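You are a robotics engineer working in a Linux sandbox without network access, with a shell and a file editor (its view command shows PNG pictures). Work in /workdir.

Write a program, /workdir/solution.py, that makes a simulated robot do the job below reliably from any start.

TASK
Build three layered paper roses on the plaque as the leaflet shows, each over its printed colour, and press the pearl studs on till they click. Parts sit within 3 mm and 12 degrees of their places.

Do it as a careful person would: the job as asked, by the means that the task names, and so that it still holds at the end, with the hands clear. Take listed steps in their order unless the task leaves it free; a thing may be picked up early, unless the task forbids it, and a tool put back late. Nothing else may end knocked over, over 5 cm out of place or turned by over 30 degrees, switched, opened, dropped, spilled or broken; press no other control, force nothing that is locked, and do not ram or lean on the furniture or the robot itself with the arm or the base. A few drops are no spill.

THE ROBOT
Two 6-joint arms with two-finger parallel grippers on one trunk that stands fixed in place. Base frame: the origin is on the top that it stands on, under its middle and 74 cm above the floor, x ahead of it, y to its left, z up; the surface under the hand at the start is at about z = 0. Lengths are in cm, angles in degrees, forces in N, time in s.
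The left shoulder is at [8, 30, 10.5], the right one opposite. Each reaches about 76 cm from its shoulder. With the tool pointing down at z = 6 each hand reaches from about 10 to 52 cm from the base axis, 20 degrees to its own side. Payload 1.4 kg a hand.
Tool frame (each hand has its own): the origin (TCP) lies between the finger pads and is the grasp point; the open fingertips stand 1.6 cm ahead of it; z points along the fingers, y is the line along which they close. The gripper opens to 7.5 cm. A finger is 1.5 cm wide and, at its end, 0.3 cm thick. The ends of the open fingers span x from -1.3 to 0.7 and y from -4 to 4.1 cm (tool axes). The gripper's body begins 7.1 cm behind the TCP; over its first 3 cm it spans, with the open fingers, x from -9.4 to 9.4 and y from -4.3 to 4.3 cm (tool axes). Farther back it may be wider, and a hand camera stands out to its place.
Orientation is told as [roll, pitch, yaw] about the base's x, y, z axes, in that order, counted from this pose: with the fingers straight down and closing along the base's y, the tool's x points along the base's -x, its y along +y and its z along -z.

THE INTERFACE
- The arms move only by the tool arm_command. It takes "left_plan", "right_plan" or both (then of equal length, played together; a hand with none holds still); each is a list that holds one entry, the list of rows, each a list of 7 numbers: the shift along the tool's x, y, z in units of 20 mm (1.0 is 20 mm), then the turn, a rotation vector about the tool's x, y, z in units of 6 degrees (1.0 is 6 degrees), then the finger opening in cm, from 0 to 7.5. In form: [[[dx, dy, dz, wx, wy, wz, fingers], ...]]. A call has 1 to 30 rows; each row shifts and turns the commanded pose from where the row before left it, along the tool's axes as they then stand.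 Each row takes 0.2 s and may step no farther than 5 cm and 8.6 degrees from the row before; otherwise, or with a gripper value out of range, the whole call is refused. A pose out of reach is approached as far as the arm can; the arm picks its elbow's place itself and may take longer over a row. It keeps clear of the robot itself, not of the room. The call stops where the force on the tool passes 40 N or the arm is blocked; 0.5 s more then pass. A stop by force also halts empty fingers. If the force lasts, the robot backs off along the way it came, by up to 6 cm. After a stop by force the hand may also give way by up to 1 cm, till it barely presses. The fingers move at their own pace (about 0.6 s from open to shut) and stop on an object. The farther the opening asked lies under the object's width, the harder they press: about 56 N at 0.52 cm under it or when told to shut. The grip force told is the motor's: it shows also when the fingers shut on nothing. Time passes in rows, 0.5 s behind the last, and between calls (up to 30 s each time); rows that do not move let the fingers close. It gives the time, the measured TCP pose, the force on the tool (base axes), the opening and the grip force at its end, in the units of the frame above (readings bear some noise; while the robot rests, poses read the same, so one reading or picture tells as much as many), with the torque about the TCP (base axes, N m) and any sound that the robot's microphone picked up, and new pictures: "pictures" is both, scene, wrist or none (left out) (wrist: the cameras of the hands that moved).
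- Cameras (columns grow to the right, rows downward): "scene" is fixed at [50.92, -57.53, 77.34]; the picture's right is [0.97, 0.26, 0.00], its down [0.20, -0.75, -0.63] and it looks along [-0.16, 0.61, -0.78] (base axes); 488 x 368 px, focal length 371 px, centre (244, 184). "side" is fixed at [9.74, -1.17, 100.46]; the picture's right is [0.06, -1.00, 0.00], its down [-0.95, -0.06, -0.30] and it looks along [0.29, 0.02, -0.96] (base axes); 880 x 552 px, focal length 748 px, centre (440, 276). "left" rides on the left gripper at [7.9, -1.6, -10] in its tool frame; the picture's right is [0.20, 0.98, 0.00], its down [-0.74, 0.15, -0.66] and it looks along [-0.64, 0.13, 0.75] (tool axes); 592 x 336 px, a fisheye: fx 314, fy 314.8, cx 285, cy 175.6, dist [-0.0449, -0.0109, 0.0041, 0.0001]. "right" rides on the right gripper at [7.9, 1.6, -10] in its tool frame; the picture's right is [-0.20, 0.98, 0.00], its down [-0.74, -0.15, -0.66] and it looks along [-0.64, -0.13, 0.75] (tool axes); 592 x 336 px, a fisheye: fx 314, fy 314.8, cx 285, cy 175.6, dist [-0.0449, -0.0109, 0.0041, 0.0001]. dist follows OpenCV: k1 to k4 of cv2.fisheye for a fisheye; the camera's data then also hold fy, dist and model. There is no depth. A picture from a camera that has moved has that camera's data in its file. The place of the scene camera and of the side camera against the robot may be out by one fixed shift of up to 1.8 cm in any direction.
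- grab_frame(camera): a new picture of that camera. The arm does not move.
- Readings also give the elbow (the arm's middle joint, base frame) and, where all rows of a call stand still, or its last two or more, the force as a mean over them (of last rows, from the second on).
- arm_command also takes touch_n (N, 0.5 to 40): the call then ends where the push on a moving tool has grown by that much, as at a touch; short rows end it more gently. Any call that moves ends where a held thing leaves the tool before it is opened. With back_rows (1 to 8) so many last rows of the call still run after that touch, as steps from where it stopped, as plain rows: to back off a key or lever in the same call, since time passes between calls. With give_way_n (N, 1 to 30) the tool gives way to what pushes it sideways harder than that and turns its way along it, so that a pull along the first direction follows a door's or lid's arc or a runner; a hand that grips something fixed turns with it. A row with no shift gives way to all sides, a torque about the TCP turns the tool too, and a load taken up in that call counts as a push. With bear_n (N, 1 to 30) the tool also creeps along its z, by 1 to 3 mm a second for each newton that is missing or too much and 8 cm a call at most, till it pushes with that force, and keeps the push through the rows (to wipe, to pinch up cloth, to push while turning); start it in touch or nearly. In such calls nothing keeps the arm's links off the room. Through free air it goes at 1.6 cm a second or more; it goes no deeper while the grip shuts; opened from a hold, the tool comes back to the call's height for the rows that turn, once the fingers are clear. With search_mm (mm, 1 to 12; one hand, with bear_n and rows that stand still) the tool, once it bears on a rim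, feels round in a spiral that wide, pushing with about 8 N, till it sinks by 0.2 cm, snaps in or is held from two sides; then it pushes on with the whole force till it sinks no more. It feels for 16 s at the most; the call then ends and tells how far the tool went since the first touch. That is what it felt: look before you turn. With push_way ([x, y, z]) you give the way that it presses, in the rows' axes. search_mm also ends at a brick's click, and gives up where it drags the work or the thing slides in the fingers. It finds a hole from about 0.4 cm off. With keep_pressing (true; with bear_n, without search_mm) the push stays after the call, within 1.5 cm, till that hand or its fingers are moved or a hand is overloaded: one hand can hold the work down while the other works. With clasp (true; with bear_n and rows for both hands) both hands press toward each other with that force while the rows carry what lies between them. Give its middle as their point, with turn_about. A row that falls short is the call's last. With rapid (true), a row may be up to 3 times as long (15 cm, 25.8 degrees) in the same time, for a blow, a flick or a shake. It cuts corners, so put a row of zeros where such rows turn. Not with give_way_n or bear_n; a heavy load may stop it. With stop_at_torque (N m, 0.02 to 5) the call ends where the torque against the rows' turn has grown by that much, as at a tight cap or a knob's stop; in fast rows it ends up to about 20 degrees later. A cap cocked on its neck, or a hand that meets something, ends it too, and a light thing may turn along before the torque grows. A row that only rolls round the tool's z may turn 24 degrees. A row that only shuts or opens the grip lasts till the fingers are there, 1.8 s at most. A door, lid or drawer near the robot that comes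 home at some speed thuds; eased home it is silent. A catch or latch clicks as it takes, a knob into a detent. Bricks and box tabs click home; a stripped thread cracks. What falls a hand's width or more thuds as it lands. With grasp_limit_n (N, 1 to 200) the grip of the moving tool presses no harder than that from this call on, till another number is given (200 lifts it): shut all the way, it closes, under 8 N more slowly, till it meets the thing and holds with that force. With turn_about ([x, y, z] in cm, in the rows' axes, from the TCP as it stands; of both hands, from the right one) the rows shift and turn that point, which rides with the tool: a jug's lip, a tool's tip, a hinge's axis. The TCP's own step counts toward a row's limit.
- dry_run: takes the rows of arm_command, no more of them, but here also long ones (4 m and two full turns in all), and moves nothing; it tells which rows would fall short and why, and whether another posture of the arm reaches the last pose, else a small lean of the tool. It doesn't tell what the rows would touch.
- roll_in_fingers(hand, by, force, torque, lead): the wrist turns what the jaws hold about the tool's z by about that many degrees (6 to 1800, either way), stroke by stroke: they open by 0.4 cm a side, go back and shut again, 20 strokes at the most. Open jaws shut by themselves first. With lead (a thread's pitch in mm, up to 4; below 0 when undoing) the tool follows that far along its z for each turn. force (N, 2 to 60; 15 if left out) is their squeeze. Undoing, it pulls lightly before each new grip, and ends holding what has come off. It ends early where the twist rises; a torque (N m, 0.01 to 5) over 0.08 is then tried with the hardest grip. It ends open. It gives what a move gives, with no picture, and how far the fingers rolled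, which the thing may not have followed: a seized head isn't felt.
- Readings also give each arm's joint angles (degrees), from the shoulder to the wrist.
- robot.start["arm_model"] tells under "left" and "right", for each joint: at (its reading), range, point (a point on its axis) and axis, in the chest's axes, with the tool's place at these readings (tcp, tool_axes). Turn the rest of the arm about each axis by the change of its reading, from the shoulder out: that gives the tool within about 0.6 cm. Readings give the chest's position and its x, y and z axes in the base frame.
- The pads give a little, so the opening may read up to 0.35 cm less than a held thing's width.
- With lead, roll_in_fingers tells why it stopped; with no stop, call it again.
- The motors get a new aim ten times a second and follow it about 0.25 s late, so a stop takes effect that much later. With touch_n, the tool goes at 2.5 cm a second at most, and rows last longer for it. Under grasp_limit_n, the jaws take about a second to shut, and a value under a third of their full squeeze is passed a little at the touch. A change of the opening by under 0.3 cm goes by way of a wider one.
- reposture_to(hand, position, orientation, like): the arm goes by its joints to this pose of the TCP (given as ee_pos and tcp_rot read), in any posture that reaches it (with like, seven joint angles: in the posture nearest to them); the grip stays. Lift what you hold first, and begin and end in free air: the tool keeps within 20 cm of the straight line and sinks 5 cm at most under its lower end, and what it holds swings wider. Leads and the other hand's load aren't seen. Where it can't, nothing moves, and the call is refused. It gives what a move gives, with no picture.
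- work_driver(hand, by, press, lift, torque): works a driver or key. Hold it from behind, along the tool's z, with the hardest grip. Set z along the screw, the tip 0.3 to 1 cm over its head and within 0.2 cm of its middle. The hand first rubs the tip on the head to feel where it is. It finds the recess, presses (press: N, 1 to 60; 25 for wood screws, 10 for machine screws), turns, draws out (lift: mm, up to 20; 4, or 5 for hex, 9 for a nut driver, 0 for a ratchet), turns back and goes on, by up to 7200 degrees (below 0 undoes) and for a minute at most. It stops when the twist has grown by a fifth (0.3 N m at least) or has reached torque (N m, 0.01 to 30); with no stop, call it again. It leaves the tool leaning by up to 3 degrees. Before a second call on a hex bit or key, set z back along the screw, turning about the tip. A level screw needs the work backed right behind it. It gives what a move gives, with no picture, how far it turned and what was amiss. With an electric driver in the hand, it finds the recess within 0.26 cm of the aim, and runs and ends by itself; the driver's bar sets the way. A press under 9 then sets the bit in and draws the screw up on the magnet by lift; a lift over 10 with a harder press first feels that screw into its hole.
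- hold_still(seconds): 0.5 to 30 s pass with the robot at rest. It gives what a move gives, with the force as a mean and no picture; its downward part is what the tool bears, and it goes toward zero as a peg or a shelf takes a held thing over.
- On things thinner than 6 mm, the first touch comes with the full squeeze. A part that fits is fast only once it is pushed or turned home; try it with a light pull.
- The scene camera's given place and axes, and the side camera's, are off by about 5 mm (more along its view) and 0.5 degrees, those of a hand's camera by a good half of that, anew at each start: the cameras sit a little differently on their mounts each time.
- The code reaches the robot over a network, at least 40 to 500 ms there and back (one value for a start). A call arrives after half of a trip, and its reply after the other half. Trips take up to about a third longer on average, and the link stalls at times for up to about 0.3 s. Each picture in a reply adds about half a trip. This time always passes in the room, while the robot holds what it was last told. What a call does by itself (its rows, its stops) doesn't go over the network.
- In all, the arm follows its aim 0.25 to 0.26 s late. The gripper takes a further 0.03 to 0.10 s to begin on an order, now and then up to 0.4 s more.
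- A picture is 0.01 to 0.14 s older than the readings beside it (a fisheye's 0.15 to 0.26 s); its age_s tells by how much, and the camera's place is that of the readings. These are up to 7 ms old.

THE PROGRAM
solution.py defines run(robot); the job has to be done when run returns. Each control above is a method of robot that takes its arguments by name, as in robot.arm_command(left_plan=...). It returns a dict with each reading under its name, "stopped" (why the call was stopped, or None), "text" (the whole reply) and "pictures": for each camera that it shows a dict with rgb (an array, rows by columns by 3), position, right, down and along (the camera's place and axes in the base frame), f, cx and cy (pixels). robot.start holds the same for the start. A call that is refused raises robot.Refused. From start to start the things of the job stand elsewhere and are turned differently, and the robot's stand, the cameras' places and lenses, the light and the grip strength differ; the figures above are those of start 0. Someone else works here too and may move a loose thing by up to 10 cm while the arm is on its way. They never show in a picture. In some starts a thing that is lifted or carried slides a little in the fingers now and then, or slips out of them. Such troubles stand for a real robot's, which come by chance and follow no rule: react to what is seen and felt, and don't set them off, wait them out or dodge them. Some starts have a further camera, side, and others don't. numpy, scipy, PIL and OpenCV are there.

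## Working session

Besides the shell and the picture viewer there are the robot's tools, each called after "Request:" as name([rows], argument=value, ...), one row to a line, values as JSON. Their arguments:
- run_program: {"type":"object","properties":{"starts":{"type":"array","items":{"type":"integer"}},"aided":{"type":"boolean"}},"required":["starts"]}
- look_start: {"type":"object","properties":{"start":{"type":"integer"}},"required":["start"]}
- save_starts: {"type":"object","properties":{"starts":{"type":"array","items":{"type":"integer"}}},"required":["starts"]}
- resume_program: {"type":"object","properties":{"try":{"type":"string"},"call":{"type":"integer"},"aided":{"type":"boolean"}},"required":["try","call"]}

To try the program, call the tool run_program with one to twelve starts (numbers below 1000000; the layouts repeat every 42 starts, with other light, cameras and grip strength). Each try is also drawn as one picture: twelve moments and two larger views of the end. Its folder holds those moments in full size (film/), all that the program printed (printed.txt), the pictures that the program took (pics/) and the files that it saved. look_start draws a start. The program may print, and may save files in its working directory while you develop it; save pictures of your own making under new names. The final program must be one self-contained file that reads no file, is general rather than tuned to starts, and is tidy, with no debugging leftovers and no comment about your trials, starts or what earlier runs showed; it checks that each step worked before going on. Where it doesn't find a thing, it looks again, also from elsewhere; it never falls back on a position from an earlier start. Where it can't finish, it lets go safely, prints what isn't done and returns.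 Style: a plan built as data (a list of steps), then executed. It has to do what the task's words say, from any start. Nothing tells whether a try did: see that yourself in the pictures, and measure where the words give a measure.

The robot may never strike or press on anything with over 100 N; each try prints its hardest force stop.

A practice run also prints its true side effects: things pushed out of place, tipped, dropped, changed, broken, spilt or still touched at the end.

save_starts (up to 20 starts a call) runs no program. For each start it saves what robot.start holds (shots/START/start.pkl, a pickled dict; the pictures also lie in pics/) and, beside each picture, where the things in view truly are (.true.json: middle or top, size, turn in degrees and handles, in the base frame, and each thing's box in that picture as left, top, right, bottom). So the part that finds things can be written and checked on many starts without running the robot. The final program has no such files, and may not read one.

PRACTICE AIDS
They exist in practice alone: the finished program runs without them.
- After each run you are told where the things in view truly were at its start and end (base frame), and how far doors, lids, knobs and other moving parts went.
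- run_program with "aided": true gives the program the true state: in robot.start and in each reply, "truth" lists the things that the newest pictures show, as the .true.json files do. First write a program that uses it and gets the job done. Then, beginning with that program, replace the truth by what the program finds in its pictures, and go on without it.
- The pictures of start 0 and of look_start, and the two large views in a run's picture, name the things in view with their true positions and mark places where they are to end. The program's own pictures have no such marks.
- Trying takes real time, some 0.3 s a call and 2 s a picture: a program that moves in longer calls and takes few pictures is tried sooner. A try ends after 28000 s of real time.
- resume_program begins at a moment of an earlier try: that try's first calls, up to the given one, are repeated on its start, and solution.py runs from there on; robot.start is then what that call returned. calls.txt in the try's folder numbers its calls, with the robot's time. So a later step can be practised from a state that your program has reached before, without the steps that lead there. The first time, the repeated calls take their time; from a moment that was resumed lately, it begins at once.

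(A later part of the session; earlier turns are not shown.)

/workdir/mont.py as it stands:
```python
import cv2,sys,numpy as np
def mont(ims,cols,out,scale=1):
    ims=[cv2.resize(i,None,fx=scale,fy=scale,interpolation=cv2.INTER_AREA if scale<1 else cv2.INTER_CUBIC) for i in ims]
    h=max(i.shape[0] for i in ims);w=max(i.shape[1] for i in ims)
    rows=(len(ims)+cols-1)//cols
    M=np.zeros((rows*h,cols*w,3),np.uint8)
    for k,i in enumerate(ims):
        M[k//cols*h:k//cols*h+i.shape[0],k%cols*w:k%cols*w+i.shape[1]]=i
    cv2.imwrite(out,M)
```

```bash
cd /workdir && cat > base.py <<'E'
import numpy as np, cv2, pickle, time
from scipy.spatial.transform import Rotation as Rot
R0=np.diag([-1.,1.,-1.])
def rot_of(rpy): return Rot.from_euler('xyz',rpy,degrees=True).as_matrix()@R0
def rpy_of(R): return Rot.from_matrix(R@R0).as_euler('xyz',degrees=True)
def camR(c): return np.array([c['right'],c['down'],c['along']],float).T
def rays(c,uv):
    uv=np.asarray(uv,float).reshape(-1,2)
    x=(uv[:,0]-c['cx'])/c['f'];y=(uv[:,1]-c['cy'])/c.get('fy',c['f'])
    if c.get('model')=='fisheye':
        k=c['dist'];td=np.hypot(x,y);t=td.copy()
        for _ in range(8):
            t2=t*t;t=td/(1+t2*(k[0]+t2*(k[1]+t2*(k[2]+t2*k[3]))))
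        s=np.sin(t)/np.maximum(td,1e-9);d=np.c_[x*s,y*s,np.cos(t)]
    else:
        d=np.c_[x,y,np.ones_like(x)];d/=np.linalg.norm(d,axis=1)[:,None]
    return d@camR(c).T
def onplane(c,uv,z):
    d=rays(c,uv);p=np.array(c['position'],float)
    return p+d*((z-p[2])/d[:,2])[:,None]
def project(c,P):
    q=(np.asarray(P,float).reshape(-1,3)-c['position'])@camR(c)
    if c.get('model')=='fisheye':
        k=c['dist'];r=np.hypot(q[:,0],q[:,1]);t=np.arctan2(r,q[:,2]);t2=t*t
        s=t*(1+t2*(k[0]+t2*(k[1]+t2*(k[2]+t2*k[3]))))/np.maximum(r,1e-9)
    else: s=1/q[:,2]
    return np.c_[c['cx']+c['f']*q[:,0]*s,c['cy']+c.get('fy',c['f'])*q[:,1]*s]
class Arm:
    def __init__(s,robot,name):
        s.robot=robot;s.name=name;s.take(robot.start);s.cp=s.p.copy();s.cR=s.R.copy();s.grip=7.5
    def take(s,r):
        s.r=r;s.p=np.array(r[s.name+'_ee_pos']);s.R=rot_of(r[s.name+'_tcp_rot'])
    def rows(s,p0,Ra,p,R,g,step=3.,n=None):
        rv=Rot.from_matrix(Ra.T@R).as_rotvec()
        n=n or int(max(1,np.ceil(np.linalg.norm(p-p0)/step),np.ceil(np.degrees(np.linalg.norm(rv))/8)))
        out=[];Rk=Ra
        for k in range(n):
            out.append([float(v) for v in [*(Rk.T@(p-p0)/n/2),*(np.degrees(rv)/n/6),g]])
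            Rk=Rk@Rot.from_rotvec(rv/n).as_matrix()
        return out
    def go(s,p,R=None,g=None,step=3.,still=0,**kw):
        p=np.array(p,float);R=s.cR if R is None else R;g=s.grip if g is None else g
        rows=s.rows(s.cp,s.cR,p,R,g,step)+[[0,0,0,0,0,0,g]]*still
        r=s.robot.arm_command(**{s.name+'_plan':[rows]},**kw)
        s.cp,s.cR,s.grip=p,R,g;s.take(r)
        print(s.name,'t',r['clock'],'cmd',p.round(2),rpy_of(R).round(1),'got',s.p,r[s.name+'_tcp_rot'],'F',r[s.name+'_force'],'w',r[s.name+'_grip_width'],r[s.name+'_gripper_force'],r['stopped'])
        return r
E
python3 -c "
from base import *
s=pickle.load(open('shots/0/start.pkl','rb'))
c=s['pictures']['side']
print(onplane(c,[(262,167),(550,184),(415,545)],0))
s=pickle.load(open('shots/6/start.pkl','rb'))
c=s['pictures']['side'];print(c['position'])
print(onplane(c,[(405,152),(215,460)],0))
"
python3 -c "
from mont import *
mont([cv2.imread(f'shots/{i}/pics/000_scene.png') for i in range(1,13)],3,f'tmp/scene.png',1)"
```

```text
[[ 55.81526162  27.97447231   0.        ]
 [ 55.76164759 -14.3590179    0.        ]
 [  4.99110784   1.69744912   0.        ]]
[ -6.43 -46.72  91.16]
[[54.14336067 26.15014352  0.        ]
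 [-0.48629535  1.20958589  0.        ]]
```

View /workdir/tmp/scene.png

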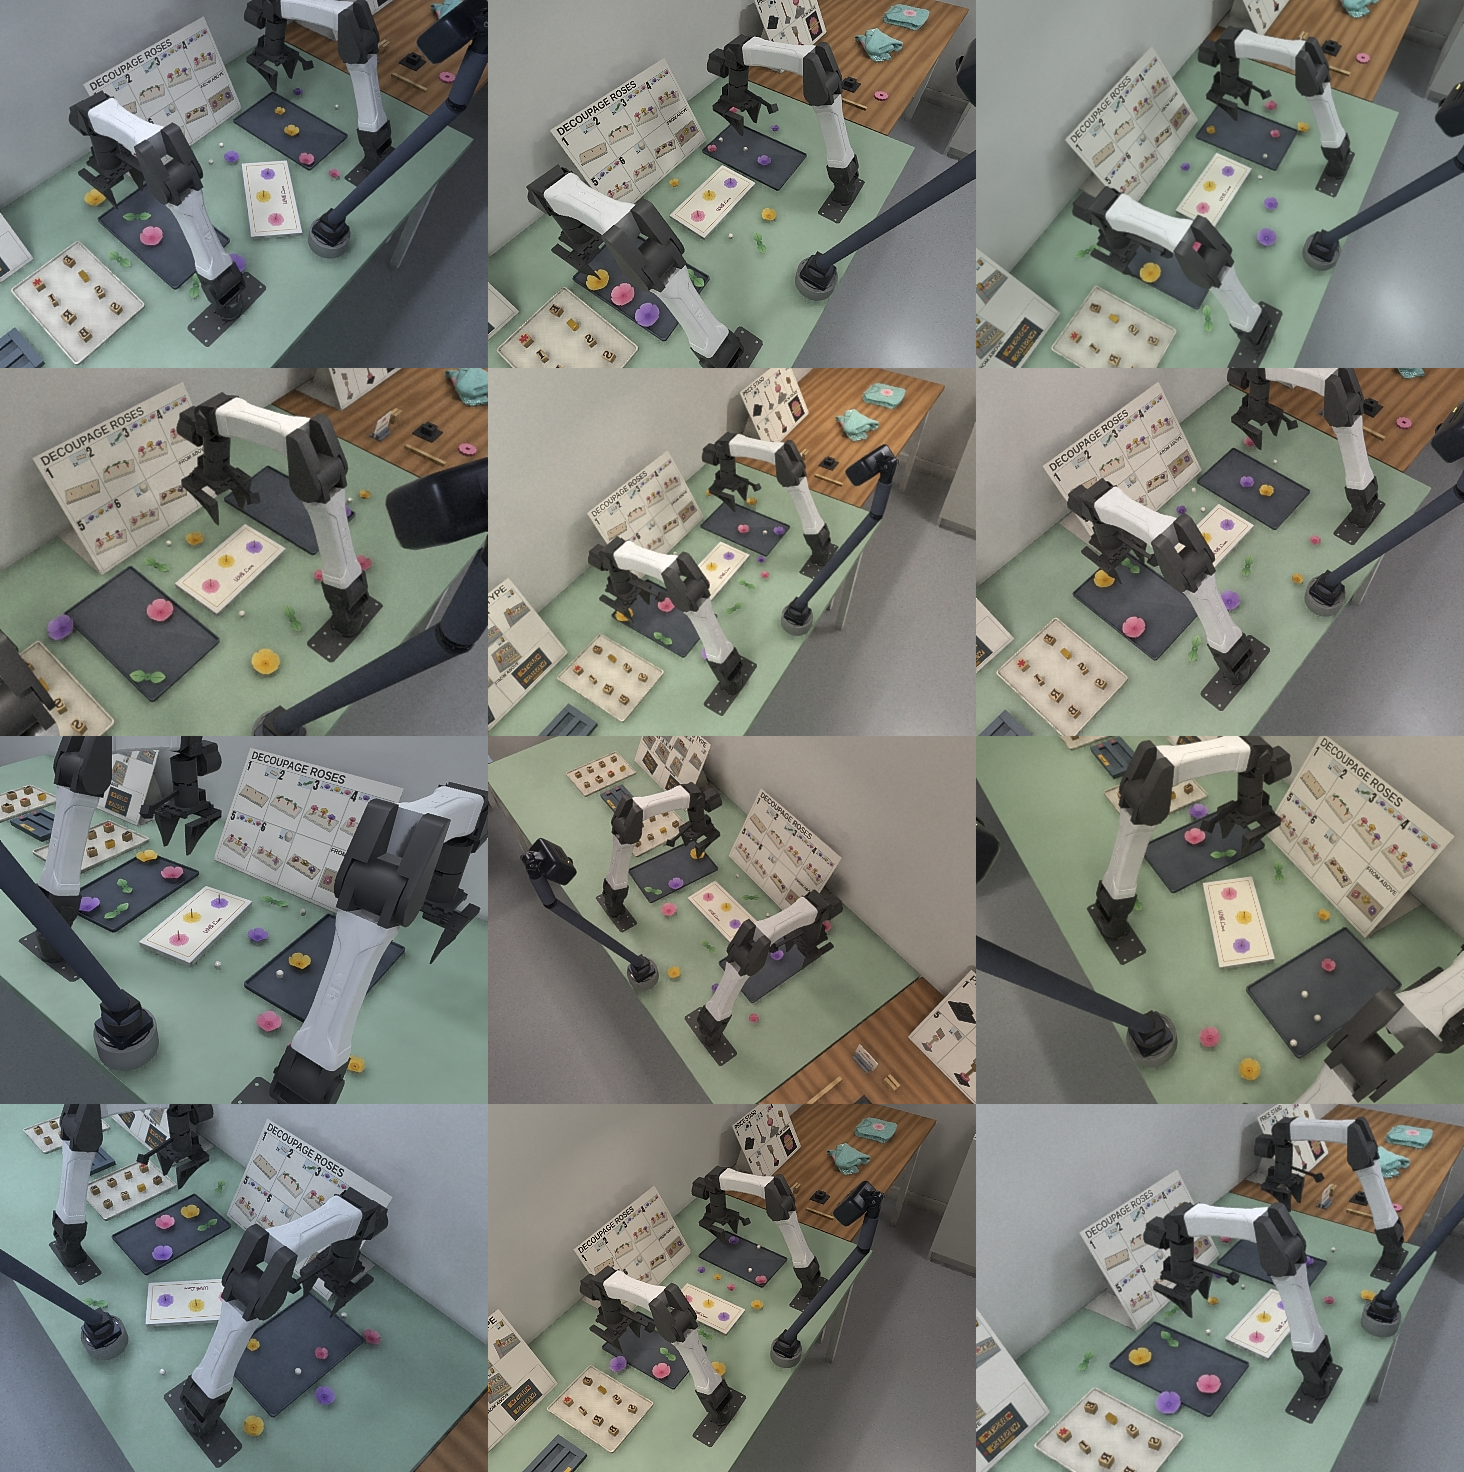

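```bash
cd /workdir && python3 -c "
from base import *
from scipy.optimize import least_squares
s=pickle.load(open('shots/6/start.pkl','rb'))
c=s['pictures']['side']
uv=np.array([(405,152),(703,113)])
p0=onplane(c,uv[:1],0.3)[0]
def f(x):
    return (project(c,p0+[x[0],-42,x[1]])-uv[1]).ravel()
r=least_squares(f,[10,27]);print(p0,r.x,np.hypot(*r.x),np.degrees(np.arctan2(r.x[1],r.x[0])))
"
cat > e1.py <<'E'
def cam_pose(side,target,R,dist):
    off=np.array([7.9,-1.6*side,-10.]);al=np.array([-.64,.13*side,.75])
    return np.array(target)-R@(al*dist+off)
def run(robot):
    L=Arm(robot,'left');Rr=Arm(robot,'right')
    r=L.go(L.cp+[0,0,5]);print(r['text'])
    L.go(L.cp);L.go(L.cp);L.go(L.cp,still=3)
    inc=np.radians(65)
    def pt(y,h): return [55.6+h*np.cos(inc),y,h*np.sin(inc)]
    Rr.go([38,-20,20],rot_of([0,-25,0]))
    Rm=rot_of([0,-35,8])
    for y,h in [(-9,5),(1.5,5),(-9,17),(1.5,17)]:
        Rr.go(cam_pose(-1,pt(y,h),Rm,17),Rm,still=1,pictures='wrist')
    Rr.go([38,-25,20],rot_of([0,0,0]))
    Lm=rot_of([0,-35,-8])
    L.go([38,20,20],Lm)
    for y,h in [(22,17),(12,17),(12,5),(22,5)]:
        L.go(cam_pose(1,pt(y,h),Lm,17),Lm,still=1,pictures='wrist')
    L.go([38,20,15],rot_of([0,0,0]))
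    L.go([37.6,10.8,10],rot_of([0,0,0]),still=1,pictures='wrist')
    L.go([37.6,10.8,6.5],rot_of([0,0,-60]),still=1,pictures='wrist')
    L.go([28.2,27.6,10],rot_of([0,0,0]))
    L.go([28.2,27.6,4],rot_of([0,0,0]),still=1,pictures='wrist')
    L.go([28.2,27.6,5],rot_of([0,0,-80]),still=1,pictures='wrist')
    L.go([37.7,39.2,5.5],rot_of([0,0,0]),still=1,pictures='wrist')
    L.go([37.7,39.2,5],rot_of([0,30,0]),still=1,pictures='wrist')
    L.go([38.7,39.2,5],rot_of([0,-40,0]),still=1,pictures='wrist')
    L.go([38,30,15],rot_of([0,0,0]))
    for p in [(40.7,-22.7),(40.4,-33.4),(43.6,-2.5)]:
        Rr.go([*p,10],rot_of([0,0,0]))
        Rr.go([*p,4.5],rot_of([0,0,0]),still=1,pictures='wrist')
        Rr.go([*p,4.5],rot_of([0,25 if p[1]<-10 else 5,0]),still=1,pictures='wrist')
        Rr.go([*p,4.5],rot_of([0,-40,0]),still=1,pictures='wrist')
        Rr.go([*p,10],rot_of([0,0,0]))
    Rr.go([30,-10,12],g=0,still=4,pictures='both')
E
cat base.py e1.py > solution.py
```

```text
[53.94401876 25.91033392  0.3       ] [13.88235155 26.94527606] 30.311179230230056 62.74223211183891
```

Request:
run_program(starts=[0], aided=true)

```text
start 0: the program ran to its end; ended at 85 s after 41 calls; force stops 0; side effects: none; picture: runs/004_start0/film.png
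truly, at the start (base frame, cm): rose plaque middle [37.6, 10.8, 2.0], turned -14.0 degrees; paper leaf pair middle [28.2, 27.6, 0.8], turned 4.0 degrees; large pink petal layer middle [37.7, 39.2, 1.2], turned -80.0 degrees; medium pink petal layer middle [49.9, -27.3, 1.2], turned -95.0 degrees; small pink petal layer middle [43.6, -2.5, 0.6], turned 124.0 degrees; paper leaf pair middle [37.5, 28.3, 0.8], turned 4.0 degrees; large yellow petal layer middle [46.0, 35.0, 1.2], turned 167.0 degrees; medium yellow petal layer middle [40.7, -22.7, 1.2], turned -125.0 degrees; small yellow petal layer middle [50.2, -4.2, 0.6], turned 95.0 degrees; paper leaf pair middle [46.9, 28.9, 0.8], turned 4.0 degrees; large purple petal layer middle [20.2, 35.1, 1.0], turned 148.0 degrees; medium purple petal layer middle [14.8, -0.6, 0.8], turned -128.0 degrees; small purple petal layer middle [57.9, -23.3, 0.6], turned 126.0 degrees; pearl stud middle [17.2, 11.0, 0.7], turned 103.0 degrees; pearl stud middle [40.4, -33.4, 0.7], turned 51.0 degrees; pearl stud middle [44.3, -34.3, 0.7], turned 125.0 degrees
truly, at the end (base frame, cm): rose plaque middle [37.6, 10.8, 2.0], turned -14.0 degrees; paper leaf pair middle [28.2, 27.6, 0.8], turned 4.0 degrees; large pink petal layer middle [37.7, 39.2, 1.2], turned -80.0 degrees; medium pink petal layer middle [49.9, -27.5, 1.2], turned -96.0 degrees; small pink petal layer middle [39.9, -2.7, 0.6], turned -175.0 degrees; paper leaf pair middle [37.6, 28.3, 0.8], turned 4.0 degrees; large yellow petal layer middle [46.0, 35.0, 1.2], turned 167.0 degrees; medium yellow petal layer middle [40.6, -22.4, 1.2], turned -125.0 degrees; small yellow petal layer middle [50.2, -4.2, 0.6], turned 95.0 degrees; paper leaf pair middle [46.9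, 28.9, 0.8], turned 4.0 degrees; large purple petal layer middle [20.2, 35.1, 1.0], turned 148.0 degrees; medium purple petal layer middle [14.8, -0.6, 0.8], turned -128.0 degrees; small purple petal layer middle [57.9, -23.3, 0.6], turned 126.0 degrees; pearl stud middle [17.2, 11.0, 0.7], turned 103.0 degrees; pearl stud middle [40.2, -33.6, 0.7], turned 52.0 degrees; pearl stud middle [44.3, -34.3, 0.7], turned 125.0 degrees
 [37.67 39.31  4.64] [1.5, -1.4, -1.7] F [-6.5, -2.5, -1.4] w 7.49 0.1 None
left t 47.5 cmd [37.7 39.2  5. ] [ 0. 30.  0.] got [37.8  39.31  4.07] [-1.0, 19.8, -0.3] F [-10.6, -1.5, -0.8] w 7.49 0.0 None
left t 50.5 cmd [38.7 39.2  5. ] [  0. -40.   0.] got [38.25 39.14  3.55] [0.0, -45.5, 0.4] F [5.1, -0.8, 0.3] w 7.49 0.1 None
left t 52.5 cmd [38. 30. 15.] [0. 0. 0.] got [37.01 29.75 13.98] [-1.0, -10.9, -0.9] F [-6.9, 1.5, -5.0] w 7.49 0.0 None
right t 54.1 cmd [ 40.7 -22.7  10. ] [0. 0. 0.] got [ 41.9  -28.98   8.77] [-0.2, -3.4, 1.2] F [1.3, -0.7, 1.9] w 7.49 0.1 None
right t 55.6 cmd [ 40.7 -22.7   4.5] [0. 0. 0.] got [ 42.76 -28.89   3.12] [-0.2, -4.2, 1.1] F [1.1, -0.9, 2.4] w 7.49 0.0 None
right t 57.3 cmd [ 40.7 -22.7   4.5] [ 0. 25.  0.] got [ 43.5  -28.83   2.42] [-0.2, 14.6, 1.1] F [-10.0, -1.9, -1.2] w 7.49 0.2 None
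right t 60.3 cmd [ 40.7 -22.7   4.5] [  0. -40.   0.] got [ 42.6  -28.38   1.6 ] [0.8, -45.4, 0.9] F [5.5, -1.8, 0.6] w 7.49 0.1 None
right t 62.2 cmd [ 40.7 -22.7  10. ] [0. 0. 0.] got [ 43.46 -28.33   7.7 ] [0.3, -12.1, 1.2] F [-5.8, 0.0, -3.2] w 7.49 0.0 None
right t 63.8 cmd [ 40.4 -33.4  10. ] [0. 0. 0.] got [ 41.84 -39.1    7.61] [-1.0, -8.6, -0.6] F [-6.8, 2.5, -3.7] w 7.49 0.0 None
right t 65.2 cmd [ 40.4 -33.4   4.5] [0. 0. 0.] got [ 42.56 -39.13   2.91] [-0.5, -7.3, 0.3] F [-0.3, 0.1, 2.8] w 7.49 0.0 None
right t 67.2 cmd [ 40.4 -33.4   4.5] [ 0. 25.  0.] got [ 43.14 -39.04   2.29] [1.0, 13.9, 1.3] F [-8.4, 1.2, 0.0] w 7.49 0.0 None
right t 70.2 cmd [ 40.4 -33.4   4.5] [  0. -40.   0.] got [ 42.27 -38.9    1.78] [-0.5, -45.7, 0.9] F [2.1, 0.9, 1.9] w 7.49 0.0 None
right t 72.1 cmd [ 40.4 -33.4  10. ] [0. 0. 0.] got [ 43.08 -39.09   7.7 ] [0.8, -12.0, 0.3] F [-6.3, 1.8, -2.3] w 7.49 0.0 None
right t 75.1 cmd [43.6 -2.5 10. ] [0. 0. 0.] got [45.05 -7.61  8.79] [2.4, -9.0, 2.0] F [-10.3, -4.9, -4.4] w 7.49 0.0 None
right t 76.5 cmd [43.6 -2.5  4.5] [0. 0. 0.] got [44.86 -7.89  3.94] [1.3, -7.1, 1.2] F [0.2, -0.5, 2.1] w 7.49 0.0 None
right t 77.8 cmd [43.6 -2.5  4.5] [0. 5. 0.] got [45.52 -7.75  3.22] [0.3, -4.6, 1.1] F [-10.6, -5.7, -2.3] w 7.49 0.1 None
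right t 80.1 cmd [43.6 -2.5  4.5] [  0. -40.   0.] got [45.12 -8.23  2.  ] [0.6, -45.1, 0.3] F [4.1, 2.5, 0.7] w 7.49 0.0 None
right t 82.1 cmd [43.6 -2.5 10. ] [0. 0. 0.] got [46.12 -7.61  8.61] [0.9, -13.0, 1.0] F [-8.4, -4.5, -3.3] w 7.49 0.0 None
right t 84.9 cmd [ 30. -10.  12.] [0. 0. 0.] got [ 30.68 -15.89   8.18] [-1.2, -6.6, 1.4] F [4.4, 2.9, 1.4] w 0.0 40.9 None
```

```bash
cd /workdir; head -48 runs/004_start0/printed.txt | cut -c1-200; ls runs/004_start0 runs/004_start0/pics | tr '\n' ' '; head -5 runs/004_start0/calls.txt | cut -c1-300
python3 -c "
from mont import *
import glob
F=sorted(glob.glob('runs/004_start0/pics/*.png'));F=[f for f in F if '/000_' not in f]
mont([cv2.imread(f)[::-1,::-1] for f in F[:8]],2,'tmp/a.png',1.4)
mont([cv2.imread(f)[::-1,::-1] for f in F[8:16]],2,'tmp/b.png',1.4)
"
```

```text
left t 1.1 cmd [39.99 29.12 16.63] [-1.3 -0.2  0.5] got [40.33 29.1  15.6 ] [-1.4, -2.3, 0.5] F [-7.2, -0.1, -4.0] w 7.49 0.2 None
clock: 1.1
left_ee_pos: [40.33, 29.1, 15.6]
left_tcp_rot: [-1.4, -2.3, 0.5]
left_force: [-7.2, -0.1, -4.0]
left_wrist_torque: [-0.01, -0.09, 0.02]
left_grip_width: 7.49
left_gripper_force: 0.2
left_joint angles: [0.7, 24.9, 0.0, 66.7, 86.2, 88.7, 1.2]
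left_elbow: [19.11, 29.78, 34.51]
left hand out of reach, approached as far as the arm can: row 2 (row 2: joint 4 at its end (1 is at the shoulder); short by 1.0 cm and 0.0 degrees)
right_ee_pos: [40.03, -29.16, 12.24]
right_tcp_rot: [1.1, 0.2, -0.4]
right_force: [-0.7, -0.2, 0.4]
right_wrist_torque: [0.01, -0.02, 0.01]
right_grip_width: 7.49
right_gripper_force: 0.0
right_joint angles: [0.7, 25.4, 0.0, 74.0, 80.7, 88.8, 1.1]
right_elbow: [19.29, -29.79, 34.3]
left joints allow a turn about the tool's z of: [120.0, -120.0]
chest position: [0.01, -0.02, 10.5]
chest axes: [[1.0, 0.0, 0.0], [0.0, 1.0, 0.0], [0.0, 0.0, 1.0]]
left t 2.1 cmd [39.99 29.12 16.63] [-1.3 -0.2  0.5] got [40.06 29.09 15.65] [-1.3, -1.6, 0.5] F [-7.1, 0.4, -3.3] w 7.49 0.1 None
left t 3.1 cmd [39.99 29.12 16.63] [-1.3 -0.2  0.5] got [40.07 29.09 15.66] [-1.3, -1.6, 0.5] F [-6.6, -0.5, -4.5] w 7.49 0.0 None
left t 4.7 cmd [39.99 29.12 16.63] [-1.3 -0.2  0.5] got [40.08 29.09 15.66] [-1.3, -1.6, 0.5] F [-9.3, -0.7, -3.6] w 7.49 0.0 None
right t 6.5 cmd [ 38. -20.  20.] [  0. -25.   0.] got [ 37.55 -20.04  19.95] [0.6, -22.8, 1.5] F [4.9, 0.5, 3.8] w 7.49 0.1 None
right t 9.4 cmd [53.65 -8.96  5.07] [  0. -35.   8.] got [52.47 -9.37  5.16] [0.9, -33.0, 7.0] F [-5.2, -4.0, -1.1] w 7.49 0.1 None
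right t 11.3 cmd [53.65  1.54  5.07] [  0. -35.   8.] got [53.92  1.75  6.08] [1.5, -36.3, 8.4] F [-10.7, -9.7, -2.9] w 7.49 0.0 None
right t 13.4 cmd [58.72 -8.96 15.95] [  0. -35.   8.] got [58.17 -7.09 15.37] [0.6, -37.8, 6.5] F [1.1, -0.3, 1.0] w 7.49 0.1 None
right t 14.7 cmd [58.72  1.54 15.95] [  0. -35.   8.] got [57.76 -7.08 13.92] [-0.4, -35.4, 7.3] F [2.0, 1.2, 0.0] w 7.49 0.0 None
right t 17.8 cmd [ 38. -25.  20.] [0. 0. 0.] got [ 39.78 -30.85  16.63] [-0.7, -3.7, -0.1] F [3.9, 1.1, 0.1] w 7.49 0.0 None
left t 19.7 cmd [38. 20. 20.] [  0. -35.  -8.] got [37.48 20.02 18.43] [-0.6, -32.1, -9.3] F [5.4, -0.9, 4.4] w 7.49 0.0 None
left t 22.3 cmd [58.72 21.96 15.95] [  0. -35.  -8.] got [58.61 21.66 15.56] [0.5, -37.0, -7.4] F [-12.1, 1.5, -5.3] w 7.49 0.0 None
left t 24.2 cmd [58.72 11.96 15.95] [  0. -35.  -8.] got [58.79 11.48 15.99] [-0.9, -37.1, -9.0] F [-13.2, 4.8, -4.7] w 7.49 0.1 None
left t 26.2 cmd [53.65 11.96  5.07] [  0. -35.  -8.] got [52.92 12.53  2.64] [0.5, -31.8, -9.2] F [8.3, -2.7, -0.3] w 7.49 0.0 None
left t 28.2 cmd [53.65 21.96  5.07] [  0. -35.  -8.] got [53.35 22.18  3.01] [0.7, -33.0, -7.1] F [8.9, -2.5, 1.1] w 7.49 0.0 None
left t 30.6 cmd [38. 20. 15.] [0. 0. 0.] got [38.84 20.42 12.33] [1.3, -0.5, -0.8] F [0.3, 0.9, -3.3] w 7.49 0.1 None
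left t 32.4 cmd [37.6 10.8 10. ] [0. 0. 0.] got [37.16 11.34  9.59] [0.8, -0.5, -0.9] F [-2.9, 2.5, 0.5] w 7.49 0.1 None
left t 35.1 cmd [37.6 10.8  6.5] [  0.   0. -60.] got [37.8  11.12  6.56] [1.2, -0.4, -58.0] F [1.1, 0.4, 2.0] w 7.49 0.0 None
left t 37.7 cmd [28.2 27.6 10. ] [0. 0. 0.] got [28.85 27.65  8.8 ] [1.1, -0.9, -1.5] F [5.3, -1.8, 1.2] w 7.49 0.2 None
left t 39.1 cmd [28.2 27.6  4. ] [0. 0. 0.] got [28.07 27.69  3.78] [1.1, -0.7, -1.0] F [0.8, -0.5, 2.5] w 7.49 0.0 None
left t 42.5 cmd [28.2 27.6  5. ] [  0.   0. -80.] got [28.69 27.77  3.86] [1.0, 0.5, -78.3] F [6.1, -1.3, 1.1] w 7.49 0.0 None
left t 45.8 cmd [37.7 39.2  5.5] [0. 0. 0.] got [37.67 39.31  4.64] [1.5, -1.4, -1.7] F [-6.5, -2.5, -1.4] w 7.49 0.1 None
left t 47.5 cmd [37.7 39.2  5. ] [ 0. 30.  0.] got [37.8  39.31  4.07] [-1.0, 19.8, -0.3] F [-10.6, -1.5, -0.8] w 7.49 0.0 None
left t 50.5 cmd [38.7 39.2  5. ] [  0. -40.   0.] got [38.25 39.14  3.55] [0.0, -45.5, 0.4] F [5.1, -0.8, 0.3] w 7.49 0.1 None
left t 52.5 cmd [38. 30. 15.] [0. 0. 0.] got [37.01 29.75 13.98] [-1.0, -10.9, -0.9] F [-6.9, 1.5, -5.0] w 7.49 0.0 None
right t 54.1 cmd [ 40.7 -22.7  10. ] [0. 0. 0.] got [ 41.9  -28.98   8.77] [-0.2, -3.4, 1.2] F [1.3, -0.7, 1.9] w 7.49 0.1 None
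right t 55.6 cmd [ 40.7 -22.7   4.5] [0. 0. 0.] got [ 42.76 -28.89   3.12] [-0.2, -4.2, 1.1] F [1.1, -0.9, 2.4] w 7.49 0.0 None
runs/004_start0: calls.txt film film.png pics printed.txt solution.py  runs/004_start0/pics: 000_left.json 000_left.png 000_right.json 000_right.png 000_scene.json 000_scene.png 000_side.json 000_side.png 007_right.json 007_right.png 008_right.json 008_right.png 009_right.json 009_right.png 011_right.json 011_right.png 015_left.json 015_left.png 016_left.json 016_left.png 017_left.json 017_left.png 019_left.json 019_left.png 021_left.json 021_left.png 023_left.json 023_left.png 026_left.json 026_left.png 027_left.json 027_left.png 028_left.json 028_left.png 030_left.json 030_left.png 031_left.json 031_left.png 035_right.json 035_right.png 036_right.json 036_right.png 037_right.json 037_right.png 041_right.json 041_right.png 042_right.json 042_right.png 044_right.json 044_right.png 048_right.json 048_right.png 049_right.json 049_right.png 050_right.json 050_right.png 053_right.json 053_right.png 053_scene.json 053_scene.png 1 1.1 s arm_command
2 2.1 s arm_command
3 3.1 s arm_command
4 4.7 s arm_command
5 6.5 s arm_command
```

View /workdir/tmp/a.png

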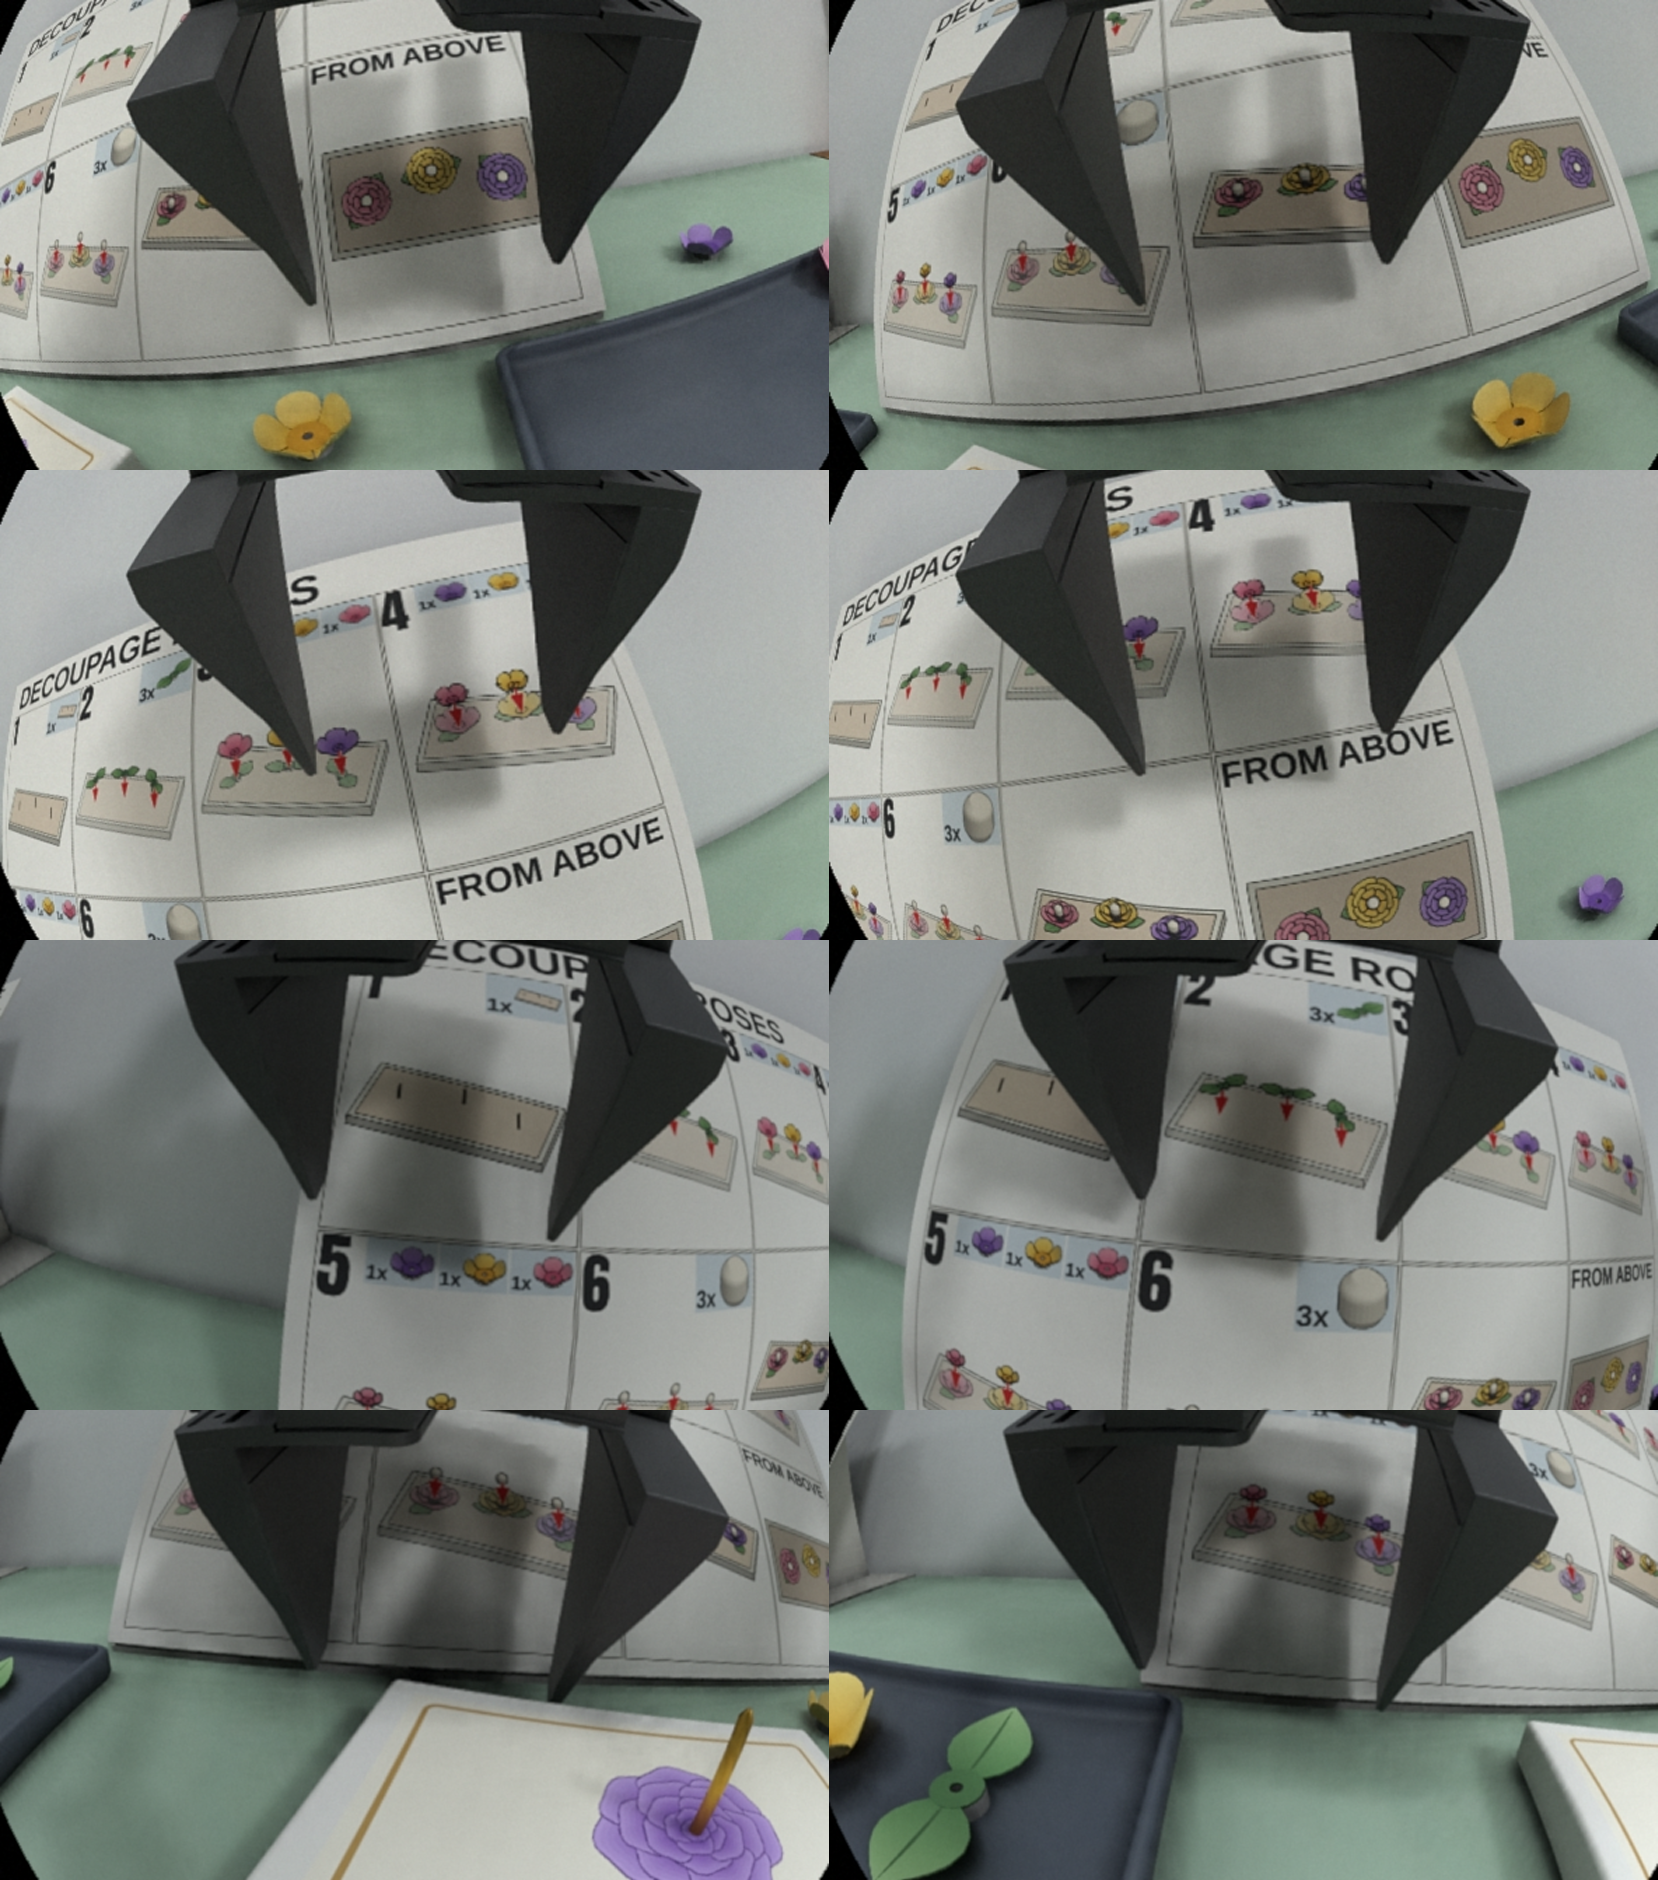

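View /workdir/tmp/b.png

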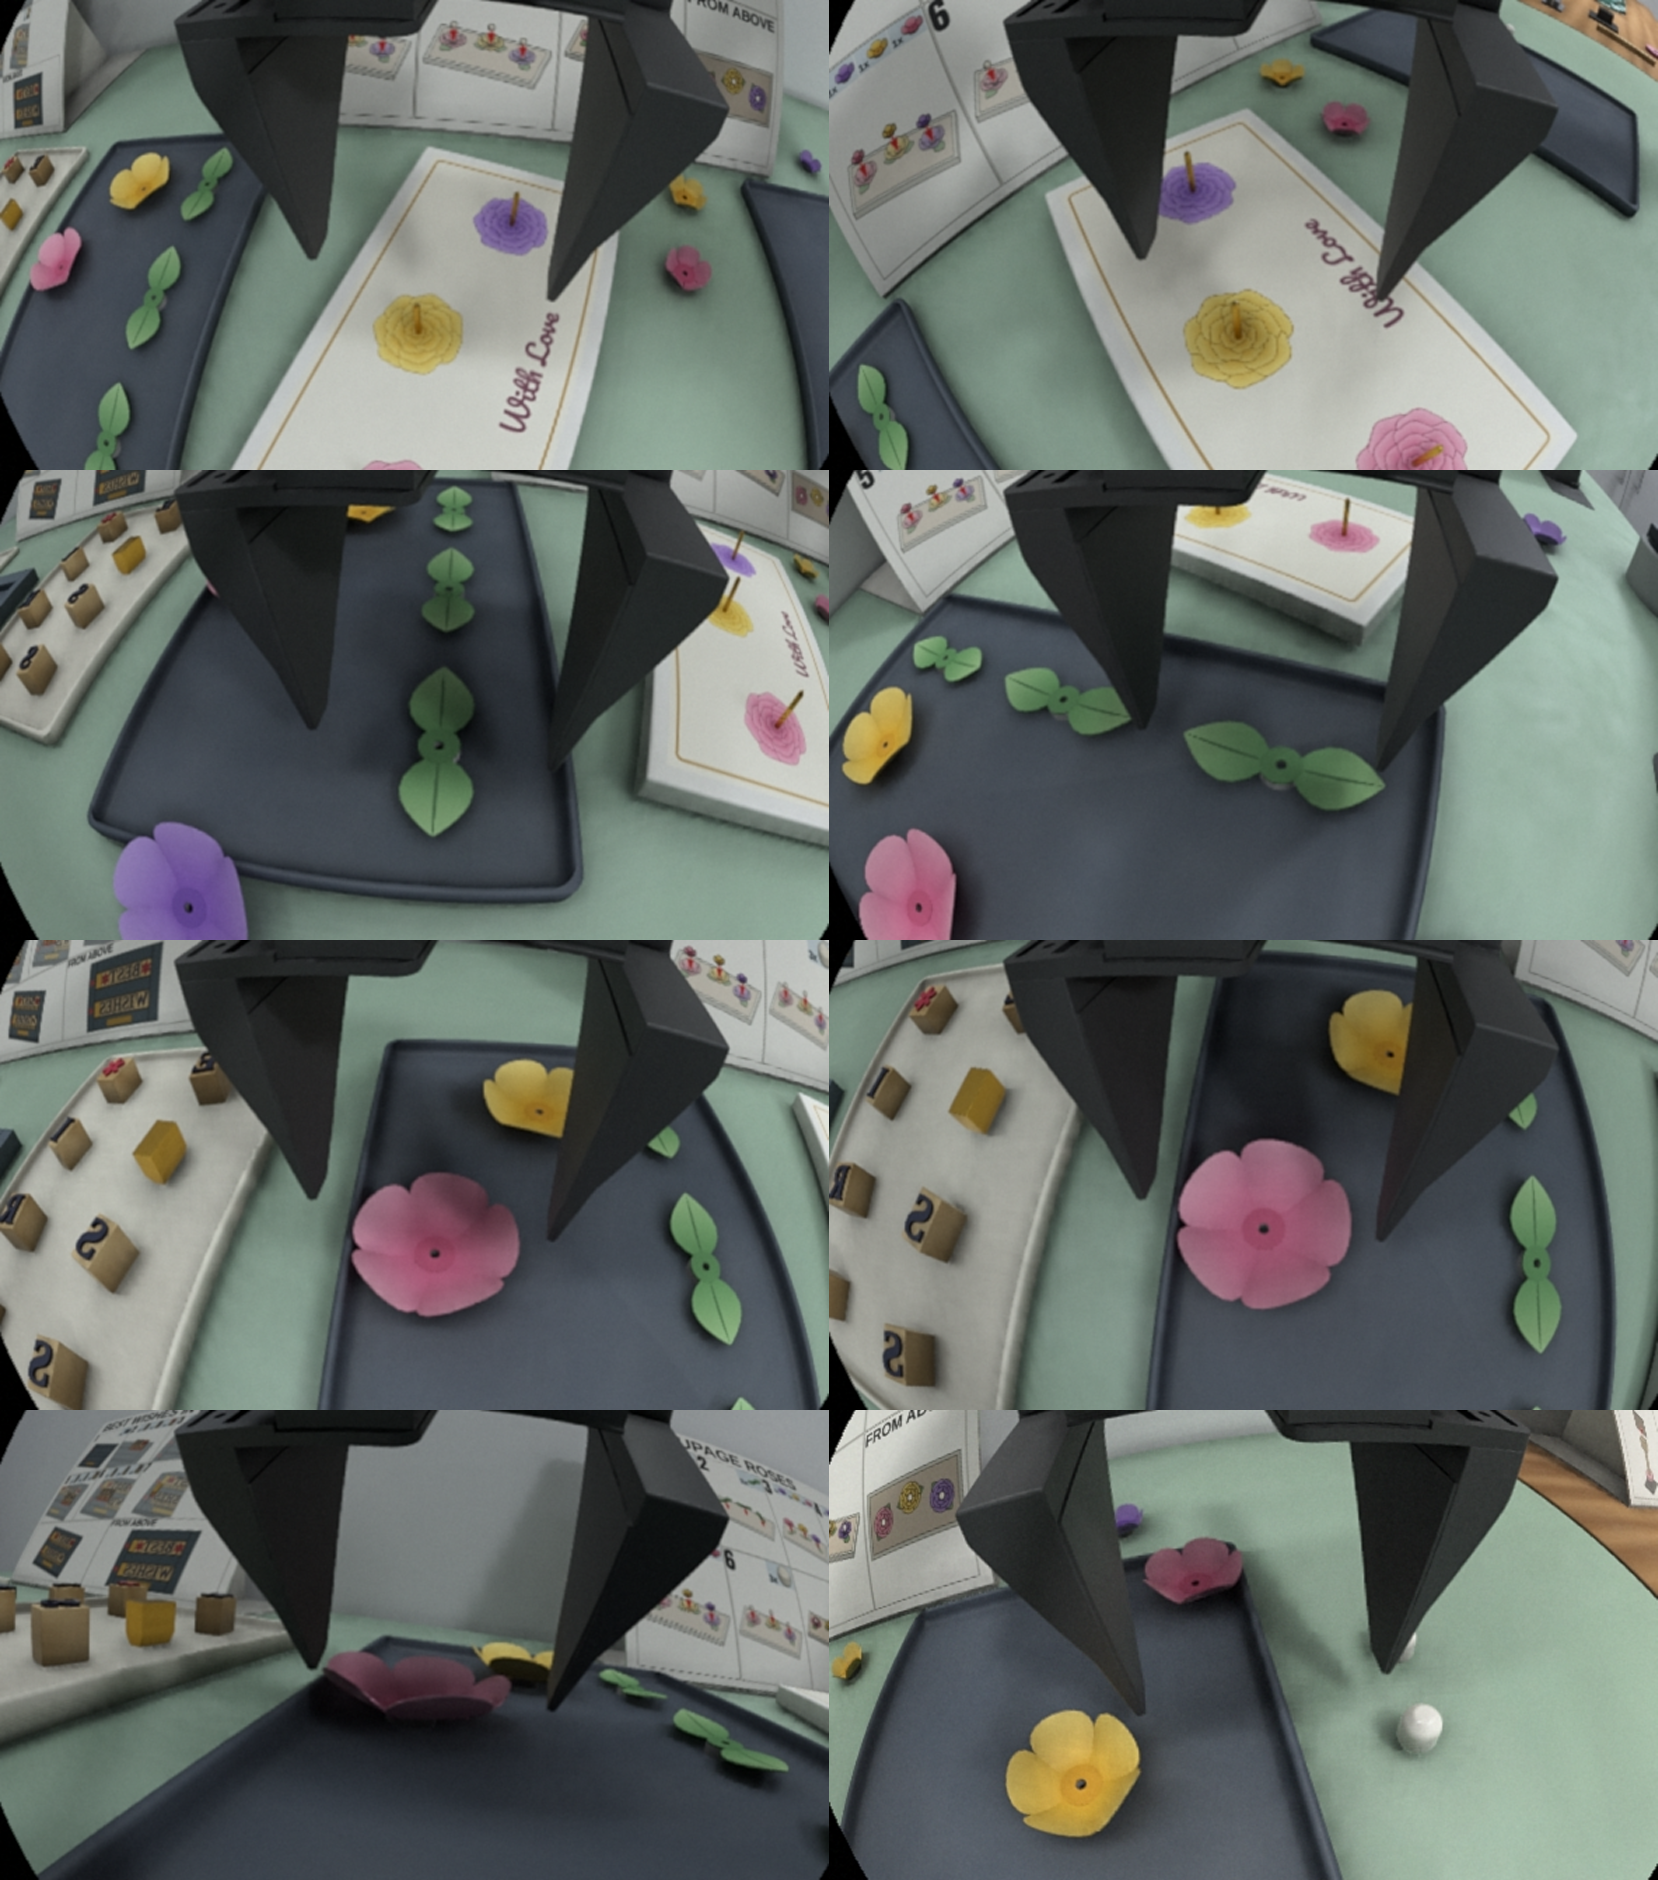

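```bash
cd /workdir && cat > e2.py <<'E'
LOG=[]
def run(robot):
    L=Arm(robot,'left')
    def go(p,R=None,**k):
        r=L.go(p,R,**k);LOG.append((L.cp.copy(),L.cR.copy(),{a:b for a,b in r.items() if a!='pictures'},k))
        ex=[l for l in r['text'].split('\n') if not l.startswith(('left_','right_','chest','clock'))]
        if ex: print(ex)
    go(L.cp);go(L.cp)
    go([36,10,9],rot_of([0,0,0]))
    for i in range(4): go(L.cp)
    for ax in range(3):
        d=np.eye(3)[ax]*.1
        for sg,n in((1,10),(-1,20),(1,10)):
            for i in range(n): go(L.cp+sg*d)
    for ax in range(3):
        d=np.eye(3)[ax]*1.
        for sg in (1,-1,-1,1):
            go(L.cp+sg*d);go(L.cp)
    r=robot.hold_still(seconds=3);print(r['text'])
    go(L.cp+[0,0,-2],step=.2);go(L.cp,still=5)
    go(L.cp+[0,0,2],step=.2);go(L.cp,still=5)
    go(L.cp+[0,0,-2],step=.2,touch_n=5);print(L.r['text']);go(L.cp,still=5)
    print(robot.dry_run(left_plan=[[[0,0,-10,0,0,0,7.5]]]))
    pickle.dump((LOG,robot.start['arm_model']),open('log.pkl','wb'))
E
cat base.py e2.py > solution.py
```

```text
(no output)
```

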